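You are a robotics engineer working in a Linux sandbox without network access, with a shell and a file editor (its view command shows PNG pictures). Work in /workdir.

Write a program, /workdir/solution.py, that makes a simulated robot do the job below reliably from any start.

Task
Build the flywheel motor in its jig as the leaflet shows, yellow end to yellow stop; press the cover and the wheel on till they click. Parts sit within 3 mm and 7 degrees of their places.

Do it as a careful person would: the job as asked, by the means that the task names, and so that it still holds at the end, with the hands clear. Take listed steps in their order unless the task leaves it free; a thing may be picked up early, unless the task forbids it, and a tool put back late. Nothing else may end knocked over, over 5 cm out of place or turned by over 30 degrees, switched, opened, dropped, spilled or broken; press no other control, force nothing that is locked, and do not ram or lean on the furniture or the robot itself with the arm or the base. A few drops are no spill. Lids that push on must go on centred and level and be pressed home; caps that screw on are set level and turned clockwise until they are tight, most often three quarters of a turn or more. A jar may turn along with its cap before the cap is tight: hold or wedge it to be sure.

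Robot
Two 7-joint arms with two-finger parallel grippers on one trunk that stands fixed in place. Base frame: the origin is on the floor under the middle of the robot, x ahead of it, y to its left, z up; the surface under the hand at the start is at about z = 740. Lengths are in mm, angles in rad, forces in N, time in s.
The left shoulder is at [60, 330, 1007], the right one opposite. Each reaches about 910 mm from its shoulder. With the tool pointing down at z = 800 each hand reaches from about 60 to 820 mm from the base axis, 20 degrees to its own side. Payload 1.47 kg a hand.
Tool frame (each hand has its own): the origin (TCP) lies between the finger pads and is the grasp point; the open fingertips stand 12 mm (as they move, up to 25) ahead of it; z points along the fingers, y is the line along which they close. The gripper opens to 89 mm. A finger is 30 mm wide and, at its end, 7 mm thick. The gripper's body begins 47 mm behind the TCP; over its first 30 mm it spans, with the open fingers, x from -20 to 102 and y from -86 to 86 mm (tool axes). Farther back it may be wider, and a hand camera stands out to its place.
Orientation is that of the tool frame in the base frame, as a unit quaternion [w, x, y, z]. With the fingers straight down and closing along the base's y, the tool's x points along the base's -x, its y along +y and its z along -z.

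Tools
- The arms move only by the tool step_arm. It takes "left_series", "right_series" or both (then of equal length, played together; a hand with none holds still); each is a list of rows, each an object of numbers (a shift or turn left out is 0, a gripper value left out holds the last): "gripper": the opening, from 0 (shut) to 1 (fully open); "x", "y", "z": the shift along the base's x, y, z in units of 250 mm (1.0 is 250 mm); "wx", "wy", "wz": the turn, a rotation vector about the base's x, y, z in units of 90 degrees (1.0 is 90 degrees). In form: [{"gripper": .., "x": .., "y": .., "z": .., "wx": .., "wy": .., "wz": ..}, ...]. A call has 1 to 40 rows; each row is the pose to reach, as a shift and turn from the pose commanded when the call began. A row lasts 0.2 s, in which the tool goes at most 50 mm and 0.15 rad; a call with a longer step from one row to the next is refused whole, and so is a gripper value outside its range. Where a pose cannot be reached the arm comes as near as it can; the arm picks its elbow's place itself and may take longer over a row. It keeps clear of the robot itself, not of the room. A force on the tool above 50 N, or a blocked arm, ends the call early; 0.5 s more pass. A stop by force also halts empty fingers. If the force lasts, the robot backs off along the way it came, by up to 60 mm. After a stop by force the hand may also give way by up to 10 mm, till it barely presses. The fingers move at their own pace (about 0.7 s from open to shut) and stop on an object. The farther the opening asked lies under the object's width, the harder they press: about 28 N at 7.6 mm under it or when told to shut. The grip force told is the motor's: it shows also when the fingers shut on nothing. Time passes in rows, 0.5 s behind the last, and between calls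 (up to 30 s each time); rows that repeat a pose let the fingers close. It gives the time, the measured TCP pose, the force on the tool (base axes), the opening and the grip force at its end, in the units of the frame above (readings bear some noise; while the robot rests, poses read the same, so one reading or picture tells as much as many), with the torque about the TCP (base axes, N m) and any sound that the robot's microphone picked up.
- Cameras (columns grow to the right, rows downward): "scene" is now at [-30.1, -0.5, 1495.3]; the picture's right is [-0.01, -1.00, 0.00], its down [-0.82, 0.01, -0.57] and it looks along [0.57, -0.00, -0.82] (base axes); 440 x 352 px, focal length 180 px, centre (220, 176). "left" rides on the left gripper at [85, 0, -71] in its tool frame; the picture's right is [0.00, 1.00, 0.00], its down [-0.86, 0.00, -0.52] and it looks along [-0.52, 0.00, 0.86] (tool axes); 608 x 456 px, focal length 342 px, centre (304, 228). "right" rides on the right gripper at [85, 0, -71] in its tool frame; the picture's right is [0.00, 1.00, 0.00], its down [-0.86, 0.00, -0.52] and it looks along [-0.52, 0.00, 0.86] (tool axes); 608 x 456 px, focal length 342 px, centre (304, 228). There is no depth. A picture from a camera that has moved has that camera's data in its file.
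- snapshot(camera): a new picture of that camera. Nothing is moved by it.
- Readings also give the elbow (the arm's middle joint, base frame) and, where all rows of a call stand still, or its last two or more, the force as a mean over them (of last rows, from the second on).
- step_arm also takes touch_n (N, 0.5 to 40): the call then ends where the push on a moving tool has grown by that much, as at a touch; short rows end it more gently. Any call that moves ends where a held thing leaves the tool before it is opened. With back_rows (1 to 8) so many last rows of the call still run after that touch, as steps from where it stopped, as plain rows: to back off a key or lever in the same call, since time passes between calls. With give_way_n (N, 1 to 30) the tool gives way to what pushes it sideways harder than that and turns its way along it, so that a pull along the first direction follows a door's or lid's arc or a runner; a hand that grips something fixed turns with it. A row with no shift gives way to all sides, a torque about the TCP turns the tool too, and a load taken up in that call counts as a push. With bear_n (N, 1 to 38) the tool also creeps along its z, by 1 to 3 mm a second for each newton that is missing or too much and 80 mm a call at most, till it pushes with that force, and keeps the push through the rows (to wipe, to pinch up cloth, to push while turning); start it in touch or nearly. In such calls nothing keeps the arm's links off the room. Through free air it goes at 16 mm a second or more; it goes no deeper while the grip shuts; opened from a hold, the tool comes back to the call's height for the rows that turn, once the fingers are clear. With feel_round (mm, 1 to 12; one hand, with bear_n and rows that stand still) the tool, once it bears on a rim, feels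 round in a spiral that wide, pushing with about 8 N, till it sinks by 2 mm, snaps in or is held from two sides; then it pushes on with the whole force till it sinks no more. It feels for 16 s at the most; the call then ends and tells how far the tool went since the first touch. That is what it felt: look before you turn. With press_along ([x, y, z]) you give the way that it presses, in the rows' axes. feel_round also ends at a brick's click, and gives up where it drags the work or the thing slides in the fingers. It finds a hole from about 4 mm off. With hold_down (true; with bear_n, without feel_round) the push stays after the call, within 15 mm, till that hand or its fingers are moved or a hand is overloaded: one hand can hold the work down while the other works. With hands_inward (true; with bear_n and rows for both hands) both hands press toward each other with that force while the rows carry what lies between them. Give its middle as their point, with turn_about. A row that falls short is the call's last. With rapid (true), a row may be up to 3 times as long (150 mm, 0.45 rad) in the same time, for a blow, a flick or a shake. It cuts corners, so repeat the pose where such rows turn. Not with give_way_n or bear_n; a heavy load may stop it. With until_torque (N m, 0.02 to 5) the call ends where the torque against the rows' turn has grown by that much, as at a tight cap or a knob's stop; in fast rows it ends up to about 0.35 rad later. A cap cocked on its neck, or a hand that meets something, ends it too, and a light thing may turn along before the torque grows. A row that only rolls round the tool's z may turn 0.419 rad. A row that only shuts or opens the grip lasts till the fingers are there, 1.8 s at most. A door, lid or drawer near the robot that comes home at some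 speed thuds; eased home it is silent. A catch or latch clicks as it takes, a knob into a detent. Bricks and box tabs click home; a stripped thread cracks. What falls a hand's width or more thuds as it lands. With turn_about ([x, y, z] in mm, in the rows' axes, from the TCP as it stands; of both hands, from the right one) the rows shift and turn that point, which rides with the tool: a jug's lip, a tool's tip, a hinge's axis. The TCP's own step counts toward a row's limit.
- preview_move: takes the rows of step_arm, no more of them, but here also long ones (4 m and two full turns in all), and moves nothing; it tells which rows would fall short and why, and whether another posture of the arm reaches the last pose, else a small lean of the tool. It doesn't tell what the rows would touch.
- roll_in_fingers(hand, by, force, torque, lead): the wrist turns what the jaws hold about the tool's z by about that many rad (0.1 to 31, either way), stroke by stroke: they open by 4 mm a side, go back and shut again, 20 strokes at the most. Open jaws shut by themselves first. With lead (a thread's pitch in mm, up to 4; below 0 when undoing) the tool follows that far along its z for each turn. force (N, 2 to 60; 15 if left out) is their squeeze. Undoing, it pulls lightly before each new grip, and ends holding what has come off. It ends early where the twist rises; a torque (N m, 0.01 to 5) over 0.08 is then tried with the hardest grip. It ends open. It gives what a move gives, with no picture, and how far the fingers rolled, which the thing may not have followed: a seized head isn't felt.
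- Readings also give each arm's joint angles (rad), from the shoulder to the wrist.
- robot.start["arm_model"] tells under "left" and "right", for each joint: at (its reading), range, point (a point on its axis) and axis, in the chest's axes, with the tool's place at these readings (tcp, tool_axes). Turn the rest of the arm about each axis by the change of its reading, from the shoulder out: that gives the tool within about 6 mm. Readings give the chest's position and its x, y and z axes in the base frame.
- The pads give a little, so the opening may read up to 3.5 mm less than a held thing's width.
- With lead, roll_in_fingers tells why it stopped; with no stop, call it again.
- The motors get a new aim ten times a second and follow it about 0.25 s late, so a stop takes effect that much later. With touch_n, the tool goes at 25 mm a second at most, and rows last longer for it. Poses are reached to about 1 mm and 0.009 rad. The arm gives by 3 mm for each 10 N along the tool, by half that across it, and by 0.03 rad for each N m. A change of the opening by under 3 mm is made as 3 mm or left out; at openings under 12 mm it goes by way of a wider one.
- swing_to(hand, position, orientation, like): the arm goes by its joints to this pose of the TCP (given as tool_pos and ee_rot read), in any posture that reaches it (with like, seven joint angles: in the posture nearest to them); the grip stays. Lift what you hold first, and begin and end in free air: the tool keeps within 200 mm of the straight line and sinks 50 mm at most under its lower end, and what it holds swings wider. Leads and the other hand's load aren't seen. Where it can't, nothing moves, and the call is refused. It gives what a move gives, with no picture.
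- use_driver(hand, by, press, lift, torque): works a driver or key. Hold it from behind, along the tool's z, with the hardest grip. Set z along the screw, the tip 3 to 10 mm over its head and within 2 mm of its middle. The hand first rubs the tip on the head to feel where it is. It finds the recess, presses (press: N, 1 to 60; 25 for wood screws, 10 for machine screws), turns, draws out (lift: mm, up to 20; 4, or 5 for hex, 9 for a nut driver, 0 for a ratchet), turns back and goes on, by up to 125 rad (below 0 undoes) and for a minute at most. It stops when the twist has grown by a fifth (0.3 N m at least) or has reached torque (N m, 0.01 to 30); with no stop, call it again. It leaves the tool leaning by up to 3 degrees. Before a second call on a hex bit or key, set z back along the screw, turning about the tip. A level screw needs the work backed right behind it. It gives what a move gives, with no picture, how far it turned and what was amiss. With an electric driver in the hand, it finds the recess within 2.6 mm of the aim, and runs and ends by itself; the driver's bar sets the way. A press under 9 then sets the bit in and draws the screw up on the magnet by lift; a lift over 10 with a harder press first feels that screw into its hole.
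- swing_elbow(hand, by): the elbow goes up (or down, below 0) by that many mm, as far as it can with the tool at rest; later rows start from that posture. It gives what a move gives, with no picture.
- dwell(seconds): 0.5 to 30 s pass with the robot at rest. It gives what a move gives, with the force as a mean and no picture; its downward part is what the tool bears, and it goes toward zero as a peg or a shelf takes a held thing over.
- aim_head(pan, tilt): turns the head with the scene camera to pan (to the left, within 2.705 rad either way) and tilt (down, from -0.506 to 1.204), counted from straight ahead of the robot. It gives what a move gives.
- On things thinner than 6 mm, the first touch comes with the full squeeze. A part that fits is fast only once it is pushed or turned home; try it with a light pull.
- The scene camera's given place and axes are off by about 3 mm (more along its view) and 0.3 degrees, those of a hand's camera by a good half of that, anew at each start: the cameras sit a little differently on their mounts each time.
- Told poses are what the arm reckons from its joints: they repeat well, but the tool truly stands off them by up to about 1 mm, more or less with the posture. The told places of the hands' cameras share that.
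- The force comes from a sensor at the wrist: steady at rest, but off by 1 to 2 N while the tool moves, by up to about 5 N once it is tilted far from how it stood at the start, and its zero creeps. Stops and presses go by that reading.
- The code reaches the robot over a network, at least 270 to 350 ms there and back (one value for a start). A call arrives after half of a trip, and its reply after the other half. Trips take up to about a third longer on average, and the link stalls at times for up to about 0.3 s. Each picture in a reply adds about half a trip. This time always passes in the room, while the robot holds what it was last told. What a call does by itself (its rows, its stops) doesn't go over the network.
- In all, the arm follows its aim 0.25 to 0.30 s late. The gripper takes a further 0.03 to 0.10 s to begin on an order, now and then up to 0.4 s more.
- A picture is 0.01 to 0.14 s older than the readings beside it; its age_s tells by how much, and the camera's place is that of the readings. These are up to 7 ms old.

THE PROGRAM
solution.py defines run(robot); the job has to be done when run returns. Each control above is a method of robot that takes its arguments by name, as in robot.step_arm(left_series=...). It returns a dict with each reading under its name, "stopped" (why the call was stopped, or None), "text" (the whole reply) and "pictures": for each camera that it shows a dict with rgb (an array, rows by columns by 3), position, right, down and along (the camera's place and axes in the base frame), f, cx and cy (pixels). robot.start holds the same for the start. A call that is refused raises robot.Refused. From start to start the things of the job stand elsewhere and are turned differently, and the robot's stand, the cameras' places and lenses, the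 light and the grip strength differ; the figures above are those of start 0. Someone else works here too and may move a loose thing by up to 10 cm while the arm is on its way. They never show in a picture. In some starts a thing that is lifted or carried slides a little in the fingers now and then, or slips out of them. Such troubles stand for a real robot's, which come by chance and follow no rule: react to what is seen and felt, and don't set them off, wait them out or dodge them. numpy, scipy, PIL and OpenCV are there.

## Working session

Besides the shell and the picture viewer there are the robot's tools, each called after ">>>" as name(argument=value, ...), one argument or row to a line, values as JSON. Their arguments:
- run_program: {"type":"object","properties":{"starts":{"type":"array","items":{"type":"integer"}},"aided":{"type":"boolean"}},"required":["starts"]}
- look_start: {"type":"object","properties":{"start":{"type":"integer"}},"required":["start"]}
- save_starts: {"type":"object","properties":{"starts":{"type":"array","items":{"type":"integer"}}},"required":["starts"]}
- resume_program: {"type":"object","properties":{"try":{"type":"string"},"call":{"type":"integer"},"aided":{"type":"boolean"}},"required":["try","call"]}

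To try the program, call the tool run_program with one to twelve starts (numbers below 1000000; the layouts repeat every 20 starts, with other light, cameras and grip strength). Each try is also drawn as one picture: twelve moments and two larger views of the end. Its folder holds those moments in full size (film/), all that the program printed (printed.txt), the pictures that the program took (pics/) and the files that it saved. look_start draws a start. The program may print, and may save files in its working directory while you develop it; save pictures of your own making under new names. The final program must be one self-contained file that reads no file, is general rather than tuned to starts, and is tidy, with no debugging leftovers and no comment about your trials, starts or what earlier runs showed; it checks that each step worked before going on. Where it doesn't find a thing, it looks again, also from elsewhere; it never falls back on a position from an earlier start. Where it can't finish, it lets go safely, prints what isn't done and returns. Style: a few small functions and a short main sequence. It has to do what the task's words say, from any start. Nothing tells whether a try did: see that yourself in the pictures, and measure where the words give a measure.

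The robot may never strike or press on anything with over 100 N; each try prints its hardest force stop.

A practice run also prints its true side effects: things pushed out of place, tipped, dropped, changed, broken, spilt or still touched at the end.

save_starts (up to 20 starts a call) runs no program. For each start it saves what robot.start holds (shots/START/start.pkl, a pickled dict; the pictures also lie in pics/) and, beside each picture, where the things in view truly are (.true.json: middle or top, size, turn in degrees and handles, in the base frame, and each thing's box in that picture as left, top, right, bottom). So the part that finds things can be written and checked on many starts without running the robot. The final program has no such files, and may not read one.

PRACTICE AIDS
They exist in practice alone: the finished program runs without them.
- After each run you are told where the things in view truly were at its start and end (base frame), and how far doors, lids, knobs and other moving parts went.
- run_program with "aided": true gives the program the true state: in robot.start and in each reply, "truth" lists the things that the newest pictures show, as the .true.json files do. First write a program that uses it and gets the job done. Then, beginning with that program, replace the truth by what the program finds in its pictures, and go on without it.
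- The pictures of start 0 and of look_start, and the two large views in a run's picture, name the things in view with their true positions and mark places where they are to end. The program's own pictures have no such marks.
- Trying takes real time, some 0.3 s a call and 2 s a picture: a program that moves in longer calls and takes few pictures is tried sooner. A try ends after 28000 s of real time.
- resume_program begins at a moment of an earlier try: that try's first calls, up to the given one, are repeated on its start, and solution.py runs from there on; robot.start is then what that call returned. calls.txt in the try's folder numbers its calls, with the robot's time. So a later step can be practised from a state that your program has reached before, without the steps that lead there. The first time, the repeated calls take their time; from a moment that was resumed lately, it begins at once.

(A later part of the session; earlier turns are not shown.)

```bash
cd /workdir; ls; cat src/build.sh; wc -l src/main.py; cat src/main.py
```

```text
dev
pics
runs
shots
solution.py
src
start0
view
#!/bin/bash
cd /workdir/src
if [ "$1" = clean ]; then cp main.py ../solution.py; else cat main.py debug.py > ../solution.py; fi
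663 src/main.py
"""Builds the flywheel motor in its jig: case, flywheel, gears, collar, cover, wheel.

Lengths are in mm and yaws in degrees. A pose is [x, y, z, yaw], with z at the thing's underside.
The jig, the case and the cover have their x along their length, away from the yellow end.
"""
from collections import namedtuple
from contextlib import suppress
from itertools import product

import cv2
import numpy as np
from scipy.ndimage import map_coordinates
from scipy.optimize import least_squares
from scipy.spatial.transform import Rotation

# ---------------------------------------------------------------- the things

TABLE, MAT, PLATE = 740.0, 744.0, 750.0
PINS = [(-33.8, 0.0), (-11.2, 3.1), (11.3, -1.2), (33.9, 0.0)]
ATTEMPTS = 8

# kind: what it looks like; rest: the level it lies on; grip: the fingertips' height on it;
# width: where it is gripped; seat: its place in the case; low and high: the levels at which it
# clears what lies on the table and what stands in the jig.
Part = namedtuple("Part", "name kind side rest grip width seat low high snaps")
PARTS = [
    Part("case", "case", "left", TABLE, 1.5, 54, (0, 0, 0), 780, 780, False),
    Part("flywheel", "flywheel", "right", MAT, 6.5, 11, (*PINS[0], 3.6), 780, 789, False),
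    Part("first gear", "gear", "right", MAT, 5.5, 11, (*PINS[1], 10.9), 780, 789, False),
    Part("second gear", "gear", "right", MAT, 5.5, 11, (*PINS[2], 16.2), 780, 789, False),
    Part("drive gear", "drive gear", "right", MAT, 11, 8, (*PINS[3], 20.8), 780, 794, False),
    Part("collar", "collar", "right", MAT, 4, 12, (*PINS[0], 18.8), 780, 802, False),
    Part("cover", "cover", "left", TABLE, 12, 47, (0, 0, 4.3), 770, 810, True),
    Part("wheel", "wheel", "right", MAT, 2, 46, (*PINS[3], 38.2), 768, 808, True),
]
HEIGHTS = {"cover": 32, "wheel": 15}

# A patch of one tint: its height on the thing, its size (a diameter, or length and width) and
# the widths of the bands inside and outside its edge that are compared.
Patch = namedtuple("Patch", "tint height size inside outside")
LOOKS = {
    "jig": [Patch("wood", 10, (175, 99), 18, 12)],
    "case": [Patch("dark", 7, (120, 54), 27, 14)],
    "tray": [Patch("green", 4, 190, 95, 0)],
    "cover": [Patch("haze", 29, (120, 52), 26, 14)],
    "flywheel": [Patch("brass", 12, 13, 7, 10), Patch("steel", 7, 34, 8, 0)],
    "gear": [Patch("white", 4, 34, 9, 7), Patch("steel", 12, 12, 6, 0)],
    "drive gear": [Patch("red", 4, 34, 17, 7)],
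    "collar": [Patch("blue", 8, 14, 7, 6)],
    "wheel": [Patch("yellow", 15, 27, 14, 8), Patch("dark", 15, 44, 7, 0)],
}
# What gives a round part's axis exactly, also between the fingers.
MARKS = {
    "flywheel": Patch("shade", 15, 4.2, 2.1, 1.6),
    "gear": Patch("shade", 13.4, 4.2, 2.1, 1.6),
    "drive gear": Patch("red", 2.7, 35, 3, 3),
    "collar": Patch("shade", 12, 4.2, 2.1, 1.6),
    "wheel": Patch("yellow", 15, 27, 2, 2),
}


def box(length, width, low, high, x=0.0):
    return np.array([[x + i * length / 2, j * width / 2, z] for i in (-1, 1) for j in (-1, 1) for z in (low, high)])


# The boxes whose outlines give an oblong thing's pose exactly.
BOXES = {
    "jig": [("warm", box(175, 98.7, 0, 10))],
    "case": [("shade", box(119.4, 53.8, 0, 9)), ("warm", box(3.8, 24.4, 9, 9.2, x=-58.3))],
    "cover": [("cool", box(112.6, 46.8, 0, 32))],
}

# What tells the two ends apart (the yellow stop, the yellow end, the hole), and its x.
ENDS = {
    "jig": (Patch("warm", 17, 5, 3, 0), -63.5),
    "case": (Patch("warm", 9, (24, 4), 2, 3), -58.3),
    "cover": (Patch("shade", 31, 10, 5, 4), PINS[3][0]),
}

# Each tint is a function of the logs of red/green, blue/green and brightness, less the table's.
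TINTS = {
    "wood": lambda r, b, l: np.clip((r - b - 0.15) / 0.25, 0, 1),
    "dark": lambda r, b, l: np.clip((-l - 0.2) / 0.45, 0, 1),
    "haze": lambda r, b, l: 1.7 * np.clip(np.minimum((b - r + 0.03) / 0.13, (l + 0.7) / 0.2), 0, 1),
    "yellow": lambda r, b, l: np.clip(np.minimum((r - b - 0.3) / 0.3, (0.6 - r) / 0.15), 0, 1),
    "white": lambda r, b, l: np.clip((l + r + b) / 0.45, -1.5, 1.5),
    "brass": lambda r, b, l: np.clip(np.minimum((r - b - 0.08) / 0.3, (0.6 - r) / 0.15), 0, 1),
    "steel": lambda r, b, l: np.clip(np.minimum((0.5 - abs(r - b)) / 0.3, (l + 1.1) / 0.4), 0, 1),
    "green": lambda r, b, l: np.clip(-np.maximum(r, b) / 0.1, 0, 1),
    "red": lambda r, b, l: np.clip((r - 0.3) / 0.3, 0, 1),
    "blue": lambda r, b, l: np.clip((b - r - 0.15) / 0.35, 0, 1),
    "shade": lambda r, b, l: -2 * np.exp(l / 2),
    "warm": lambda r, b, l: r - b,
    "cool": lambda r, b, l: np.clip(b - r, -0.05, 0.3),
}

# ---------------------------------------------------------------- the hand and its camera, in tool axes

DOWN = Rotation.from_euler("y", 180, degrees=True)
CAMERA_PLACE = np.array([85.0, 0.0, -71.0])
CAMERA_AXES = np.array([[0, 1, 0], [-0.8559, 0, -0.5172], [-0.5172, 0, 0.8559]])
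OPEN = 89.0
GRIP_YAW = -90
# An elbow-up posture of the parked arm, from which the wrist has room to turn.
POSTURES = {"left": [0.5, -0.3, -0.3, 1.8, -0.1, 1.7, -2.2], "right": [1.1, -0.5, -0.7, 1.7, -0.3, 1.8, -1.9]}
# The outline of one open finger, and the part of the picture that it fills.
FINGER_EDGES = np.array([
    [[15, -52.16, -2], [15, -52.13, 8]], [[15, -51, 10.4], [15, -46.8, 10.39]],
    [[9.7, -44.4, 10.2], [-9, -44.4, 10.13]], [[-14.1, -44.4, 5.5], [-14.15, -44.4, -15]],
    [[10, -56.86, -16], [10, -56.76, -3.5]]])
FINGER_PIXELS = np.array([[115, 272], [160, 272], [190, 345], [150, 456], [0, 456], [0, 400]])


class Trouble(Exception):
    """The job cannot go on."""


def turn(yaw):
    return Rotation.from_euler("z", yaw, degrees=True)


def placed(pose, points):
    return pose[:3] + turn(pose[3]).apply(points)


def apart(a, b):
    return np.hypot(*(a[:2] - b[:2]))


def fingertip(opening):
    """How far the fingertips stand ahead of the TCP."""
    return np.sqrt(55 ** 2 - (opening / 2 - 9) ** 2) - 29.7


# ---------------------------------------------------------------- seeing

class View:
    """A picture with its camera's place and axes (rows: right, down, along)."""

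    def __init__(self, picture, place, axes, table_colour=None):
        self.place, self.axes = np.array(place, float), np.array(axes, float)
        self.f, self.centre = picture["f"], np.array([picture["cx"], picture["cy"]]) - 0.5
        red, green, blue = cv2.split(np.log(cv2.GaussianBlur(np.float32(picture["rgb"]), (0, 0), 0.8) + 8))
        self.colours = np.dstack([red - green, blue - green, green])
        if table_colour is None:
            table_colour = np.nanmedian(self.plan(self.colours, [520, 0], TABLE, 250, 4), (0, 1))
        self.table_colour = table_colour
        self.colours -= table_colour

    def project(self, points):
        seen = (points - self.place) @ self.axes.T
        return self.centre + self.f * seen[..., :2] / np.maximum(seen[..., 2:], 1)

    def tint(self, name):
        return TINTS[name](*cv2.split(self.colours))

    def hide(self, pixels):
        cv2.fillConvexPoly(self.colours, cv2.convexHull(np.int32(pixels)), (np.nan,) * 3)

    def plan(self, image, middle, z, reach, cell):
        """The image laid on the level z, indexed [x, y] round middle; NaN where it is not seen."""
        steps = np.arange(-round(reach / cell), round(reach / cell) + 1) * cell
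        points = np.stack(np.meshgrid(middle[0] + steps, middle[1] + steps, z, indexing="ij"), -1)
        pixels = np.float32(self.project(points[:, :, 0]))
        return cv2.remap(image, pixels, None, cv2.INTER_LINEAR, borderValue=(np.nan,) * 3)


def sample(image, pixels):
    return map_coordinates(image, [pixels[..., 1], pixels[..., 0]], order=1, cval=np.nan)


def bands(patch, yaw, cell):
    """Averaging kernels for the band inside a patch's edge and for the band outside it."""
    n = int((np.linalg.norm(patch.size) / 2 + patch.outside) / cell) + 1
    x, y = np.mgrid[-n:n + 1, -n:n + 1] * cell
    if np.isscalar(patch.size):
        beyond = np.hypot(x, y) - patch.size / 2
    else:
        own = (x + 1j * y) * np.exp(-1j * np.radians(yaw))
        beyond = np.maximum(abs(own.real) - patch.size[0] / 2, abs(own.imag) - patch.size[1] / 2)
    for low, high in (-patch.inside, 0), (0, patch.outside):
        band = np.clip((beyond - low) / cell + 0.5, 0, 1) - np.clip((beyond - high) / cell + 0.5, 0, 1)
        yield np.float32(band / max(band.sum(), 1))


def match(views, patches, near, reach, cell):
    """The pose within reach of near at which all views show all patches best, and its score."""
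    span = reach + max(np.linalg.norm(p.size) / 2 + p.outside for p in patches)
    plans = [(p, v.plan(v.tint(p.tint), near, near[2] + p.height, span, cell)) for p in patches for v in views]
    n = len(plans[0][1]) // 2
    offsets = np.mgrid[-n:n + 1, -n:n + 1] * cell
    pose, best = None, -np.inf
    for yaw in [GRIP_YAW] if np.isscalar(patches[0].size) else range(0, 180, 5):
        score = np.where(np.hypot(*offsets) <= reach, np.inf, -9)
        for patch, plan in plans:
            inner, outer = bands(patch, yaw, cell)
            score = np.minimum(score, cv2.filter2D(np.nan_to_num(plan, nan=-1), -1, inner)
                               - cv2.filter2D(np.nan_to_num(plan, nan=1), -1, outer))
        if score.max() > best:
            best = score.max()
            _, hills = cv2.connectedComponents(np.uint8(score >= best - 0.08 * abs(best)))
            pose = np.r_[near[:2] + offsets[:, hills == hills.flat[score.argmax()]].mean(1), near[2], yaw]
    return pose, best


def triangulate(views, mark, near):
    """The pose of a round part, from where each view shows its mark."""
    rays = [match([view], [mark], near, 4, 0.2)[0][:3] + [0, 0, mark.height] - view.place for view in views]
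    across = [np.eye(3) - np.outer(ray, ray) / (ray @ ray) for ray in rays]
    point = np.linalg.solve(sum(across), sum(a @ view.place for a, view in zip(across, views)))
    return np.r_[point - [0, 0, mark.height], near[3]]


def edge_points(view, edges):
    """Points along edges (n x 2 x 3), and the picture's direction to the left of the edge at each."""
    points, normals = [], []
    for start, end in edges:
        du, dv = view.project(end) - view.project(start)
        count = int(np.clip(np.hypot(du, dv) / 3, 1, 40))
        points.append(start + (end - start) * (np.arange(count)[:, None] + 0.5) / count)
        normals.append(np.tile([dv, -du] / np.hypot(du, dv), (count, 1)))
    return np.concatenate(points), np.concatenate(normals)


def steepest_fall(image, pixels, normals, reach):
    """How far along each normal the image falls most steeply; NaN where it does not fall."""
    steps = np.arange(-reach - 1, reach + 1.1, 0.5)
    profile = sample(image, pixels[:, None] + normals[:, None] * steps[:, None])
    fall = np.nan_to_num(profile[:, :-2] - profile[:, 2:])
    k, rows = fall[:, 1:-1].argmax(1) + 1, np.arange(len(fall))
    before, peak, after = fall[rows, k - 1], fall[rows, k], fall[rows, k + 1]
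    between = np.clip(0.5 * (after - before) / np.maximum(2 * peak - before - after, 1e-6), -1, 1)
    return np.where(peak > 0, steps[k + 1] + 0.5 * between, np.nan)


def fit_edges(outlines, pivot, slack):
    """Shifts and turns outlines (view, tint, edges) about pivot onto the pictures' edges.

    slack is the expected size of the three shifts and turns (rad). Returns these, and the
    share of the outlines that was seen.
    """
    views, images = zip(*((view, view.tint(tint)) for view, tint, _ in outlines))
    points, normals = zip(*(edge_points(view, edges) for view, _, edges in outlines))
    owner = np.concatenate([np.full(len(p), k) for k, p in enumerate(points)])
    normals, scale = np.concatenate(normals), np.r_[slack, 0.5]

    def pixels(change):
        motion = change * scale
        moved = [pivot + motion[:3] + Rotation.from_rotvec(motion[3:6]).apply(p - pivot) for p in points]
        return np.concatenate([view.project(p) for view, p in zip(views, moved)]) + normals * motion[6]

    def misfit(change):
        return np.r_[np.nan_to_num(((pixels(change) - found) * normals).sum(1), nan=9), 0.3 * change]

    change = np.zeros(7)
    for reach in 16, 8, 3, 2:
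        found = pixels(change)
        for k, image in enumerate(images):
            own = owner == k
            found[own] += normals[own] * steepest_fall(image, found[own], normals[own], reach)[:, None]
        change = least_squares(misfit, change, loss="cauchy", f_scale=reach / 6).x
    return (change * scale)[:6], np.mean(abs(misfit(change)[:-7]) < 0.7)


def fit_boxes(views, kind, pose, flat=True):
    """An oblong thing's exact pose, and the share of its outline that was seen."""
    outlines = []
    for view, (tint, corners) in product(views, BOXES[kind]):
        corners = placed(pose, corners)
        hull = corners[cv2.convexHull(np.float32(view.project(corners)), returnPoints=False).ravel()]
        outlines.append((view, tint, np.stack([hull, np.roll(hull, -1, 0)], 1)))
    motion, share = fit_edges(outlines, pose[:3], [3, 3, 0, 0, 0, 0.05] if flat else [3, 3, 3, 0.1, 0.1, 0.05])
    return pose + [*motion[:3], np.degrees(motion[5])], share


def camera_mount(picture):
    """The hand camera's place and axes, from how it sees the open fingers, and the share seen."""
    view = View(picture, CAMERA_PLACE, CAMERA_AXES, table_colour=np.float32([0, 0, 5]))
    edges = np.concatenate([FINGER_EDGES, FINGER_EDGES[:, ::-1] * [1, -1, 1]])
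    return fit_edges([(view, "shade", edges)], CAMERA_PLACE, [3, 3, 3, 0.003, 0.003, 0.003])


def right_way_round(views, kind, pose):
    """The pose, turned round if its yellow end or its hole says so; None if that is unclear."""
    (patch, x), poses = ENDS[kind], [pose, pose + [0, 0, 0, 180]]
    contrasts = [sum(match([view], [patch], placed(trial, [x, 0, 0]), 3, 0.5)[1] for view in views) for trial in poses]
    return poses[np.argmax(contrasts)] if np.ptp(contrasts) > 0.02 else None


def sight(views, part, near, reach, levels):
    """A part's best match on any of these levels, and its score."""
    cell = 3 if part.kind in BOXES else 1.5
    matches = [match(views, LOOKS[part.kind], np.r_[near[:2], z], reach, cell) for z in levels]
    return max(matches, key=lambda found: found[1])


def measure(views, part, near, flat):
    """A part's exact pose, or None if it is not near. Unless flat, it may lie askew on anything."""
    pose, score = sight(views, part, near, 70, [part.rest] if flat else TABLE + np.arange(0, 52, 5))
    if score < 0.45:
        return None
    if part.kind not in BOXES:
        return triangulate(views, MARKS[part.kind], triangulate(views, MARKS[part.kind], pose))
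    pose = fit_boxes(views, part.kind, pose, flat)[0]
    if flat:
        pose = right_way_round(views, part.kind, pose)
< truncated lines 320-331 >
...([60, 330 * self.sign])
        self.mounts, self.table_colour = [], None
        self.table_colour = self.view(robot.start["pictures"][side]).table_colour
        self.aim, self.aim_rotation = self.place, self.rotation
        self.take_stock()

    @property
    def place(self):
        return np.array(self.reply[self.side + "_tool_pos"], float)

    @property
    def rotation(self):
        return Rotation.from_quat(np.roll(self.reply[self.side + "_ee_rot"], -1))

    @property
    def opening(self):
        return self.reply[self.side + "_opening"]

    @property
    def gripping(self):
        return self.opening > 1 and self.reply[self.side + "_grasp_force"] > 5

    def view(self, picture):
        if self.opening > OPEN - 1 and len(self.mounts) < 7:
            mount, share = camera_mount(picture)
            if share > 0.9:
                self.mounts.append(mount)
        mount = np.median(self.mounts, 0) if self.mounts else np.zeros(6)
        twist = Rotation.from_rotvec(mount[3:]).inv()
        place = self.place + self.rotation.apply(CAMERA_PLACE - twist.apply(mount[:3]))
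        return View(picture, place, (self.rotation * twist).apply(CAMERA_AXES), self.table_colour)

    def look(self):
        view = self.view(self.robot.snapshot(camera=self.side)["pictures"][self.side])
        if self.opening > OPEN - 1:
            view.hide(FINGER_PIXELS)
            view.hide([608, 0] + FINGER_PIXELS * [-1, 1])
        return view

    def take_stock(self, trust=1.0):
        """Draws the pose that is taken to be the commanded one toward the measured one."""
        self.aim = self.aim + trust * (self.place - self.aim)
        self.aim_rotation = Rotation.concatenate([self.aim_rotation, self.rotation]).mean([1 - trust, trust])
        self.yaw = self.wound((self.aim_rotation * DOWN.inv()).as_rotvec(degrees=True)[2])

    def move(self, to, yaw=None, opening=None, step=45, **limits):
        """Goes straight to a place; returns whether it got there without a stop."""
        to, yaw = np.array(to, float), self.yaw if yaw is None else yaw
        way = to - self.aim
        count = int(np.clip(np.ceil(max(np.linalg.norm(way) / step, abs(yaw - self.yaw) / 7.5)), 1, 38))
        rows = []
        for share in np.arange(1, count + 1) / count:
            rotation = turn(self.yaw + share * (yaw - self.yaw)) * DOWN
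            values = np.r_[share * way / 250, (rotation * self.aim_rotation.inv()).as_rotvec() / (np.pi / 2)]
            rows.append(dict(zip(("x", "y", "z", "wx", "wy", "wz"), values.tolist())))
            if opening is not None:
                rows[-1]["gripper"] = min(opening / OPEN, 1.0)
        self.reply = self.robot.step_arm(**{self.side + "_series": rows + rows[-1:] * 2}, **limits)
        self.aim, self.aim_rotation, self.yaw = to, rotation, yaw
        stopped = self.reply["stopped"]
        if stopped and "row's line" in stopped:
            self.aim = to + way * ((self.place - to) @ way) / (way @ way)
        elif stopped or np.linalg.norm(self.place - to) > 3:
            self.take_stock()
            return False
        return not stopped

    def level(self, z, **how):
        return self.move([*self.aim[:2], z], **how)

    def grip(self, opening):
        self.move(self.aim, opening=opening)

    def release(self):
        if self.gripping:
            self.grip(self.opening + 11)

    def feel_round(self):
        self.reply = self.robot.step_arm(**{self.side + "_series": [{}] * 3}, bear_n=5, feel_round=4)
        self.take_stock()

    def travel(self, to, yaw=None, opening=None):
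        """Goes to a place with the empty hand, above everything on the table."""
        high = max(to[2], 850)
        for _ in range(3):
            if ((self.aim[2] > 840 or self.level(850)) and self.move([*to[:2], high], yaw, opening)
                    and (high == to[2] or self.move(to, step=20))):
                return self.take_stock(0.4)
            if "force" in (self.reply["stopped"] or ""):
                break
        raise Trouble(f"the {self.side} arm was stopped on its way")

    def park(self):
        """Goes up and out of the way, and takes up its usual posture."""
        place, yaw = [420, 300 * self.sign, 1180], 45 * self.sign
        self.level(max(self.aim[2], 850))
        self.move(place, yaw, OPEN)
        orientation = np.roll((turn(yaw) * DOWN).as_quat(), 1).tolist()
        with suppress(self.robot.Refused):
            self.reply = self.robot.swing_to(hand=self.side, position=place, orientation=orientation,
                                             like=POSTURES[self.side])
        self.take_stock()

    def wound(self, yaw):
        """The same yaw, counted the way that this wrist turns."""
        return self.sign * ((self.sign * yaw + 40) % 360 - 40)

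    def holds(self, part):
        return abs(self.opening - part.width) < 3

    def wrist_yaws(self, pose):
        """The yaw along a pose, and one askew to it, that keep the wrist in its range."""
        least = self.sign * np.degrees(np.arctan2(*(pose[:2] - self.shoulder)[::-1])) + 20
        more = (self.sign * pose[3] - least) % 180
        return self.sign * (least + np.array([more, more - 50 if more > 50 else more + 50]))

    def within_reach(self, place):
        """The nearest place on the level that the raised hand reaches with ease."""
        out = place - self.shoulder
        return self.shoulder + out * min(1, 560 / np.linalg.norm(out))


# ---------------------------------------------------------------- the steps

def overview(robot, kind, near):
    """The rough pose of the jig or the tray, from the head's camera."""
    for pan in 0, -0.3, 0.3:
        robot.aim_head(pan=pan, tilt=0.95)
        picture = robot.snapshot(camera="scene")["pictures"]["scene"]
        scene = View(picture, picture["position"], [picture[axis] for axis in ("right", "down", "along")])
        pose, score = match([scene], LOOKS[kind], np.array([*near, TABLE]), 220, 4)
        if score > 0.4:
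            return pose
    raise Trouble(f"the {kind} is not to be seen")


def survey(hand, jig, back=12, z=850):
    """A view along the jig."""
    yaw = 90 * hand.sign + (jig[3] % 180 - 90)
    hand.travel(placed(np.r_[jig[:2], 0, yaw], [-back, 0, z]), yaw, OPEN)
    return [hand.look()]


def find_jig(robot, hand):
    """The empty jig's pose, the right way round."""
    near = overview(robot, "jig", [530, 0])
    for back, z in (12, 850), (30, 880), (10, 900):
        views = survey(hand, near, back, z)
        pose, share = fit_boxes(views, "jig", match(views, LOOKS["jig"], near, 30, 2)[0])
        jig = right_way_round(views, "jig", pose)
        if share > 0.5 and jig is not None:
            return jig
    raise Trouble("the jig cannot be made out")


def search(hand, part, jig, near, flat):
    """A loose part's rough pose. Two views must agree, so that what the leaflet pictures does not count."""
    found, best, levels = None, 0.5, [part.rest] if flat else [TABLE, TABLE + 8, TABLE + 16]
    for dx, before, z, reach in (0, 50, 1000, 120), (-40, 160, 1040, 120), (0, -60, 1040, 220), (-100, 60, 1060, 260):
        x, y = hand.within_reach(near[:2] + [dx, -before * hand.sign])
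        views = []
        for side in 50, -50:
            hand.travel([x + side, y, z], 90 * hand.sign, OPEN)
            views.append(hand.look())
            views[-1].hide(views[-1].project(placed(jig, box(120, 54, 10, 50))))
        pose, score = sight(views, part, near, reach + 160 * (part.kind in BOXES), levels)
        if score > best:
            found, best = pose, score
        if best > 0.6:
            break
    if found is None:
        raise Trouble(f"the {part.name} is not to be found")
    hand.park()
    return found


def inspect(hand, part, jig, near):
    """Two close views of a part from different sides, without the mounted parts that look like it."""
    yaw, askew = hand.wrist_yaws(near)
    hand.travel(near[:3] + [0, 0, 70], askew, OPEN)
    views = [hand.look()]
    hand.move(hand.aim, yaw)
    views.append(hand.look())
    for view, mounted in product(views, PARTS[:PARTS.index(part)]):
        if part.kind == "gear" and mounted.kind in MARKS:
            view.hide(view.project(placed(seat_of(mounted, jig), box(12, 12, 10, 15))))
    return views


def locate(hand, part, jig, home, lost_at):
    """A part's exact pose, with the hand above it. One that was lost is first looked for where that happened."""
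    near, flat = lost_at, lost_at is None
    for twist in 0, 0, 45, 45, 90, 90:
        if near is None:
            near = search(hand, part, jig, home if flat else lost_at, flat)
        pose = measure(inspect(hand, part, jig, near + [0, 0, 0, twist]), part, near, flat)
        if pose is not None and np.linalg.norm(pose[:3] - near[:3]) < 20:
            return pose
        near = pose
    raise Trouble(f"the {part.name} cannot be made out")


def straddle(hand, part, pose):
    """Lowers the fingers round a part. Where they land on something beside a round one, tries its other sides."""
    high, low = hand.aim[2], pose[2] + part.grip + fingertip(part.width)
    sides = [] if part.kind in BOXES else list(product((0, 10, -10), (0, 90, 45, -45)))
    for shift, twist in sides + [(0, 0)]:
        yaw = hand.wrist_yaws(pose + [0, 0, 0, twist])[0]
        if hand.aim[2] < high:
            hand.level(high, step=20)
        hand.move(placed(np.r_[pose[:2], high, yaw], [shift, 0, 0]), yaw, part.width + 14)
        if hand.level(low, step=3, touch_n=5) or hand.place[2] < low + 3:
            return


def pick(hand, part, pose):
    """Grips a part; gives its pose from the tool, or None."""
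    straddle(hand, part, pose)
    along = turn(-hand.yaw).apply(pose[:3] - hand.place) * [1, 0, 1]
    hand.grip(0)
    if hand.opening < (1 if part.kind == "case" else part.width - 3):  # The case may be lifted by its pins.
        return None
    if part.kind in BOXES:
        return np.r_[along, pose[3] - hand.yaw]
    axis = match([hand.look()], [MARKS[part.kind]], placed(np.r_[hand.place, hand.yaw], along), 4, 0.2)[0]
    return np.r_[turn(-hand.yaw).apply(axis[:3] - hand.place), 0]


def carry(hand, held, way):
    """Takes a held part along legs (pose, step), rising before each; tells whether it got to the end."""
    for pose, step in way:
        yaw = hand.wound(pose[3] - held[3])
        to = pose[:3] - turn(yaw).apply(held[:3])
        if hand.gripping and to[2] > hand.aim[2] + 2:
            hand.level(to[2], step=10)
        arrived = hand.gripping and hand.move(to, yaw, step=step)
    return arrived and hand.gripping


def lower(hand, z):
    """Lowers the hand gently; tells whether it touched, at the height z or above."""
    return not hand.level(z - 5, step=1.5, touch_n=4)


def caught(hand):
    """Whether what the hand holds is caught from both sides, as on its pin or in its pocket."""
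    hand.level(hand.aim[2] + 2)
    middle, blocked = hand.aim, []
    for side in 7, -7:
        blocked.append(not hand.move(middle + turn(hand.yaw).apply([0, side, 0]), step=0.5, touch_n=3.5))
        hand.move(middle)
    return all(blocked)


def approach(part, start, seat):
    """The way to over a seat: low and along the jig's nearer side, then high and slowly across."""
    (x, y, _), (_, robot_y, _) = turn(-seat[3]).apply([start - seat[:3], -seat[:3]])
    beside = np.copysign(75 + part.width / 2, y if abs(x) < 130 else robot_y)
    legs = (np.clip(x, -130, 130), beside, part.low, 25), (0, beside, part.low, 25), (0, 0, part.high, 8)
    return [(np.r_[placed(seat, [x, y, 0])[:2], z, seat[3]], step) for x, y, z, step in legs]


def insert(hand, part, held, seat):
    """Brings a held part over its seat and feels it in; tells whether it got there."""
    way, z = approach(part, hand.place, seat), seat[2] - held[2]
    if not (carry(hand, held, way) and lower(hand, z)):
        return False
    for _ in range(3):
        before = hand.place[2]
        if before < z + 2 or not hand.holds(part):
            break
        hand.feel_round()
        if hand.place[2] > before - 1:
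            break
    # A part that has slid down in the fingers is seated with the hand still high.
    return hand.holds(part) and (hand.place[2] < z + 2 or caught(hand))


def lay_down(hand, part, held, spot):
    """Lays a part down at spot; tells whether it was held all the way."""
    level = max(part.high, hand.aim[2] + held[2] + 20)
    if carry(hand, np.r_[held[:3], 0], [(np.r_[spot[:2], level, hand.wrist_yaws(spot)[0]], 20)]):
        lower(hand, spot[2] - held[2] - 10)
    return hand.gripping


def press(hand, part, seat):
    """Presses a part home with the shut fingertips, if it lies right for that; tells whether it clicked."""
    top = seat[2] + HEIGHTS[part.kind] + fingertip(0)
    hand.level(top + 40, step=10)
    hand.move([*seat[:2], top + 40], opening=0)
    for force, step in (5, 3), (22, 1), (32, 1), (39, 1):
        hand.level(top - 28, step=step, touch_n=force)
        clicked = "snap" in hand.reply["text"]
        if clicked or abs(hand.place[2] - top) > 5:
            break
    hand.level(top + 40, step=10)
    return clicked


def seat_of(part, jig):
    return np.r_[placed(jig, np.add(part.seat, [0, 0, PLATE - TABLE])), jig[3]]


def mount(hand, part, jig, home):
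    """Finds a part and puts it on. One that slips or does not go in is first laid flat where it was."""
    seat = seat_of(part, fit_boxes(survey(hand, jig), "jig", jig)[0])
    lost_at = None
    for _ in range(ATTEMPTS):
        pose = locate(hand, part, jig, home, lost_at)
        if lost_at is None:
            spot = pose
        seated = np.linalg.norm(pose[:3] - seat[:3]) < 3
        held = None if seated else pick(hand, part, pose)
        if hand.holds(part) and lost_at is None:
            seated = insert(hand, part, held, seat)
        laid = held is not None and not seated and lay_down(hand, part, held, spot)
        hand.release()
        if part.snaps and apart(hand.place, seat) < 8:
            seated = press(hand, part, seat)
        if seated:
            return
        lost_at = None if laid else np.r_[hand.place[:2], 780, hand.yaw]
    raise Trouble(f"the {part.name} did not go on")


def run(robot):
    hands = {side: Hand(robot, side) for side in ("left", "right")}
    hand, to_do = hands["left"], list(PARTS)
    try:
        for side in hands:
            hands[side].park()
        tray = overview(robot, "tray", [530, -250])
        jig = find_jig(robot, hand)
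        for part in PARTS:
            if hand.side != part.side:
                hand.park()
            hand = hands[part.side]
            mount(hand, part, jig, tray if part.rest == MAT else jig + [-20, 200, 0, 0])
            to_do.remove(part)
    except (Trouble, robot.Refused) as trouble:
        print(f"Stopped: {trouble}. Not mounted:", ", ".join(part.name for part in to_do))
        if hand.gripping:
            lower(hand, TABLE)
            hand.release()
    hand.park()
```

```bash
cd /workdir; cat dev/dq.sh; cat dev/ev.sh; cat dev/p.sh; cat dev/mkdrop.sh; ls -d */ tries/* 2>/dev/null | tail -30
```

```text
#!/bin/bash
cd /workdir; python3 dev/dr.py $1 | grep -v -E "ok \| [0-9]+ forced #[0-9]+ \[[^]]*\]f7[0-9]+t0 (I7[0-9]+ )+(\. )+P\+ LT S #[0-9]+ \[[^]]*\]f74.t0 I7[0-9]+ \. P\+ insT( pressT)?$" | sed -E 's/FAILED the [a-z ]*/FAILED /; s/(\. ){5,}/..... /g; s/ LT S #[0-9]+ \[[^]]*\]f74.t0 I7[0-9]+ \. P\+ insT/ OK/; s/ forced//' | cut -c1-${2:-240}; python3 dev/dr.py $1 | wc -l
#!/bin/bash
# irregular events of runs
for d in /workdir/runs/$1_start*; do r=$(basename $d); echo "== $r"; /workdir/dev/p.sh $r | grep -E "FEEL|left the tool|False|level<pick.*STOP|force|None$" | grep -v -E "PARK| look |FEEL.*sank" | sed -E 's/r3 it sank and bears again.*the com/sank/; s/.the (left|right) tool went since the first touch//; s/ F \[[^]]*\]//' | cut -c1-150; done
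#!/bin/bash
f=/workdir/runs/$1/dbg.txt; [ -f $f ] || f=/workdir/runs/$1/printed.txt
grep -v -E "camera_mount|match warm" $f | sed -E "s/; the commanded pose is now the measured one//; s/stopped in row ([0-9]+) \((left|right) hand\):/r\1/; s/\{'touch_n': ([0-9]+)\}/t\1/; s/ +/ /g; s/<mount//; s/ el \[[^]]*\]//; s/'(left|right) joints allow[^']*'//" | if [ "$2" = q ]; then cat; else sed -E 's/ q [-0-9.,]+//'; fi
#!/bin/bash
# usage: mkdrop.sh "'case','flywheel'" "0.1,1.0" seed
cd /workdir; (cat src/main.py src/debug.py; echo "DROP=[$1]; SPAN=($2); SEED=$3"; cat dev/drop.py) > solution.py
dev/
pics/
runs/
shots/
src/
start0/
view/
```

```bash
cd /workdir; sed -n 312,336p src/main.py; cat src/debug.py; dev/dq.sh 029 300
```

```text
class Hand:
    """One arm with its tool pointing down. Its yaw is the direction in which its camera looks."""

    def __init__(self, robot, side):
        self.robot, self.side, self.reply = robot, side, robot.start
        self.sign = 1 if side == "left" else -1
        self.shoulder = np.array([60, 330 * self.sign])
        self.mounts, self.table_colour = [], None
        self.table_colour = self.view(robot.start["pictures"][side]).table_colour
        self.aim, self.aim_rotation = self.place, self.rotation
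        self.take_stock()

    @property
    def place(self):
        return np.array(self.reply[self.side + "_tool_pos"], float)

    @property
    def rotation(self):
        return Rotation.from_quat(np.roll(self.reply[self.side + "_ee_rot"], -1))

    @property
    def opening(self):
        return self.reply[self.side + "_opening"]

    @property


# ======== debugging hooks (development only)
import pickle, sys, inspect as _inspect
np.set_printoptions(precision=2, suppress=True, linewidth=200)
LOG = []
_F = open('dbg.txt', 'w')
def _p(*a): print(*a, file=_F, flush=True)
def _stack():
    fs = [f for f in _inspect.stack(0) if f.filename == _inspect.stack(0)[0].filename and not f.function.startswith('_') and f.function not in ('run', '<module>')]
    part = next((f.frame.f_locals['part'].name for f in fs if 'part' in f.frame.f_locals), '')
    return part + ':' + '<'.join(f.function for f in fs[:3])
_look0 = Hand.look
class _Spy:
    def __init__(self, robot): self.robot = robot
    def snapshot(self, **k): self.r = self.robot.snapshot(**k); return self.r
def _look(self):
    robot = self.robot; spy = self.robot = _Spy(robot); v = _look0(self); self.robot = robot
    r = spy.r; pic = r['pictures'][self.side]
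    LOG.append(dict(tag=_stack(), side=self.side, png=cv2.imencode('.png', pic['rgb'])[1], f=pic['f'], cx=pic['cx'], cy=pic['cy'], place=v.place, axes=v.axes, table=v.table_colour,
                    tool=self.place, q=self.reply[self.side + '_ee_rot'], yaw=self.yaw, opening=self.opening, truth=r.get('truth'), mounts=list(self.mounts)))
    name = {'case': 'motor case', 'cover': 'motor cover', 'first gear': 'double gear', 'second gear': 'double gear', 'wheel': 'road wheel'}; part = LOG[-1]['tag'].split(':')[0]
    T = [t for t in r.get('truth') or [] if t['name'] == name.get(part, part)]
    t = min(T, key=lambda t: apart(np.array(t['centre']), self.place)) if T else None
    _p('  look', len(LOG) - 1, LOG[-1]['tag'], t and 'TRUE %s foot %.0f yaw %.0f tilt %.0f' % (np.int32(t['centre']), t['foot_top_z'][0], t['yaw'], t['tilt']))
    return v
Hand.look = _look
_move0 = Hand.move
def _move(self, to, yaw=None, opening=None, step=45, **kw):
    ok = _move0(self, to, yaw, opening, step, **kw); r = self.reply; k = self.side + '_'
    extra = [l for l in r['text'].split('\n') if l and not l.startswith(('left_', 'right_', 'time_s', 'chest', 'head pan', 'left joints', 'right joints', 'stopped', 'truth'))]
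    stop = (r['stopped'] or '').replace('the force on the tool changed by as much as was asked', 'touch').replace("; the commanded pose now lies on the row's line, as far along as the tool got", '')
    _p('%5.0f %s %-28s to %s yaw %.1f err %s F %s op %.1f/%.0f q %s el %s %s %s %s' % (r['time_s'], self.side[0], _stack()[:28], np.round(to, 1), self.yaw, np.round(self.place - np.array(to), 1), r[k + 'wrist_force'], self.opening, r[k + 'grasp_force'],
          ','.join('%.1f' % q for q in r[k + 'joint angles']), np.round(r[k + 'elbow'])[1:].astype(int), kw or '', stop and 'STOP ' + stop, extra or ''))
    return ok
Hand.move = _move
_feel0 = Hand.feel_round
def _feel(self):
    _feel0(self); r = self.reply
    _p('%5.0f FEEL at' % r['time_s'], self.place, r[self.side + '_wrist_force'], self.opening, (r['stopped'] or '')[:90], [l for l in r['text'].split('\n') if 'first touch' in l or 'heard' in l])
Hand.feel_round = _feel
_park0 = Hand.park
def _park(self):
    _park0(self); r = self.reply
    _p('%5.0f PARK' % r['time_s'], self.side, self.place, round(self.yaw, 1), np.round(r[self.side + '_joint angles'], 1), r['stopped'])
Hand.park = _park
def _wrap(name):
    f = globals()[name]
    def _g(*a, **k):
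        out = f(*a, **k)
        if True:
            what = [x if isinstance(x, str) else x.name if isinstance(x, Part) else x[0].tint for x in a if isinstance(x, (str, Part)) or isinstance(x, list) and isinstance(x[0], Patch)]
            _p('     ', name, *what, *[np.round(o, 2) if isinstance(o, (np.ndarray, float, np.floating)) else o for o in (out if isinstance(out, tuple) else [out])])
        return out
    globals()[name] = _g
for _n in ('measure', 'fit_boxes', 'right_way_round', 'search', 'pick', 'caught', 'insert', 'lay_down', 'press'): _wrap(_n)
_run0 = run
def run(robot):
    try: _run0(robot)
    finally: pickle.dump(LOG, open('log.pkl', 'wb'))
case ok | 180 #8 [480 8 761]f740t13 I748 I749 . P+ OK
first gear ok | 180 #44 [461 -163 758]f742t30 I745 I755 . P- #48 [463 -168 756]f743t23 I749 I749 . . . P- #52 [469 -171 750]f744t0 I743 I743 . . . P+ OK
second gear ok | 180 #68 [485 0 752]f739t20 I743 I743 . . P+ OK
collar FAILED | 180 #100 [384 73 746]f738t90 I- S I753 . P- I758 I738 I750 . P- I757 I743 . FORCESTOP P- #116 [382 75 746]f738t90 I753 I755 . P- I758 I755 . P- I758 I755 . P- I758 I754 . P-
flywheel ok | 181 #20 [518 -175 756]f739t30 I748 I747 . . . P- #24 [519 -169 747]f740t0 I- S I739 . P+ OK
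drive gear ok | 181 #78 [485 -78 758]f738t22 I747 I746 . . P+ OK
case ok | 182 #6 [539 105 755]f740t0 I740 I740 . P+ LT S #12 [580 129 755]f740t0 I740 . P+ insF LF #14 [546 111 755]f740t0 I739 I739 . P+ LT S #20 [581 129 755]f740t0 I740 . P+ insF LF #22 [493 85 755]f740t0 I738 I740 . P+ OK
case ok | 183 S #8 [610 249 755]f740t0 I- S I740 . P+ insT
first gear ok | 183 #36 [522 -86 762]f756t0 I755 I744 #40 [541 -139 750]f744t0 I744 . P+ OK
second gear ok | 183 #54 [518 -47 746]f740t0 I740 I740 . P+ LT S #61 [521 -87 762]f756t0 I756 . P+ insT
cover ok | 183 #101 [519 7 756]f740t0 I739 I740 . P+ LF #105 [513 152 756]f740t0 I741 I739 . P+ LT S I740 . P+ insT pressT
first gear ok | 184 #36 [577 21 766]f758t5 I760 I759 . . P+ OK
drive gear ok | 184 #70 [526 -179 761]f736t49 I751 I754 . . P- #74 [514 -188 753]f740t0 I741 I741 . . . P+ OK
cover FAILED | 184 #107 [429 7 756]f740t180 I-
wheel ok | 184 #123 [517 -24 747]f740t0 I740 I739 . . P+ LT S #130 [552 -271 751]f744t0 I744 . P+ insF OK pressT
collar FAILED | 185 #88 [481 114 746]f738t90 I734 I735 ..... P+ LT S #95 [528 -109 750]f742t90 I742 . P+ LT S #100 [533 -110 750]f742t90 I741 . P+ LT S #105 [537 -111 750]f742t90 I741 . P+ LT S #110 [541 -112 750]f742t90 I742 . P+ LT S #115 [546 -112 750]f742t90 I741 . P+ LT S #120 [550 -111 750]f74
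48
```

```bash
cd /workdir; ls runs | tail -14; grep -n -i "force" runs/029_start180/dbg.txt | cut -c1-300 | head
```

```text
028_start160
028_start161
028_start162
028_start163
028_start164
028_start165
028_start175
028_start177
029_start180
029_start181
029_start182
029_start183
029_start184
029_start185
42:   66 l case:carry<insert<insert     to [549.8   9.9 804. ] yaw 90.4 err [-54.9  -0.3  -0.5] F [-0.2, 0.5, 0.6] op 0.0/22 q 0.6,0.4,0.0,1.9,-0.0,0.7,-0.9 el [ 231 1249]  STOP the held thing left the tool (forced) 
139:  223 r flywheel:carry<insert<insert to [468.4  45.7 812.1] yaw -89.7 err [ -0.  -42.8   0.1] F [0.2, 0.2, 0.4] op 0.0/22 q 1.4,0.6,-0.8,2.0,0.5,0.8,-1.3 el [-151 1236]  STOP the held thing left the tool (forced) 
218:  354 r first gear:carry<insert<inse to [ 471.8 -107.2  810.9] yaw -90.1 err [-0.6  0.2 -0.2] F [0.6, 0.3, 0.3] op 0.0/22 q 1.3,0.3,-0.8,2.2,0.4,0.7,-1.3 el [-211 1270]  STOP the held thing left the tool (forced) 
344:  568 r second gear:carry<insert<ins to [547.8  -0.5 820.1] yaw -90.1 err [-44.1  -0.4  -0. ] F [0.3, 0.1, 0.7] op 0.0/23 q 1.4,0.7,-0.9,1.8,0.6,0.9,-1.3 el [-133 1217]  STOP the held thing left the tool (forced) 
426:  710 r drive gear:carry<insert<inse to [ 470.2 -153.2  816. ] yaw -89.8 err [-0.3 -0.2  0.2] F [0.2, 0.1, 0.4] op 0.0/23 q 1.6,0.4,-1.2,2.3,0.6,0.8,-1.6 el [-188 1264]  STOP the held thing left the tool (forced) 
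507:  843 r collar:carry<insert<insert   to [549.2  44.6 831.4] yaw -89.8 err [-66.    0.2   0.5] F [0.1, 0.1, 0.3] op 0.0/23 q 1.4,0.6,-0.8,1.8,0.6,1.0,-1.2 el [-132 1219]  STOP the held thing left the tool (forced) 
571:  941 r collar:grip<pick<mount       to [378.4  73.5 772.2] yaw -89.8 err [0.7 0.6 3. ] F [0.7, 0.0, 1.7] op 0.0/21 q 1.5,0.5,-0.6,2.0,0.5,0.7,-1.0 el [-148 1238]  STOP stopped in row 1 (right hand): the force on the tool passed its limit at 50 N (the readings are from after the stop); the comma
667: 1088 l cover:carry<insert<insert    to [451.4   9.5 805.2] yaw 269.9 err [ 0.1 -0.1 -0.2] F [1.0, 0.4, -0.4] op 0.0/22 q 1.3,0.4,-0.6,2.1,0.4,0.7,2.0 el [ 187 1256]  STOP the held thing left the tool (forced) ['stops so far: 1, the hardest at 50 N']
760: 1255 r wheel:carry<insert<insert    to [450.2 -22.3 793.2] yaw -90.2 err [-0.5  0.1  0.5] F [0.5, 0.4, 0.9] op 0.0/23 q 1.6,0.6,-1.0,2.1,0.7,0.8,-1.4 el [-137 1230]  STOP the held thing left the tool (forced) ['stops so far: 1, the hardest at 50 N']
```

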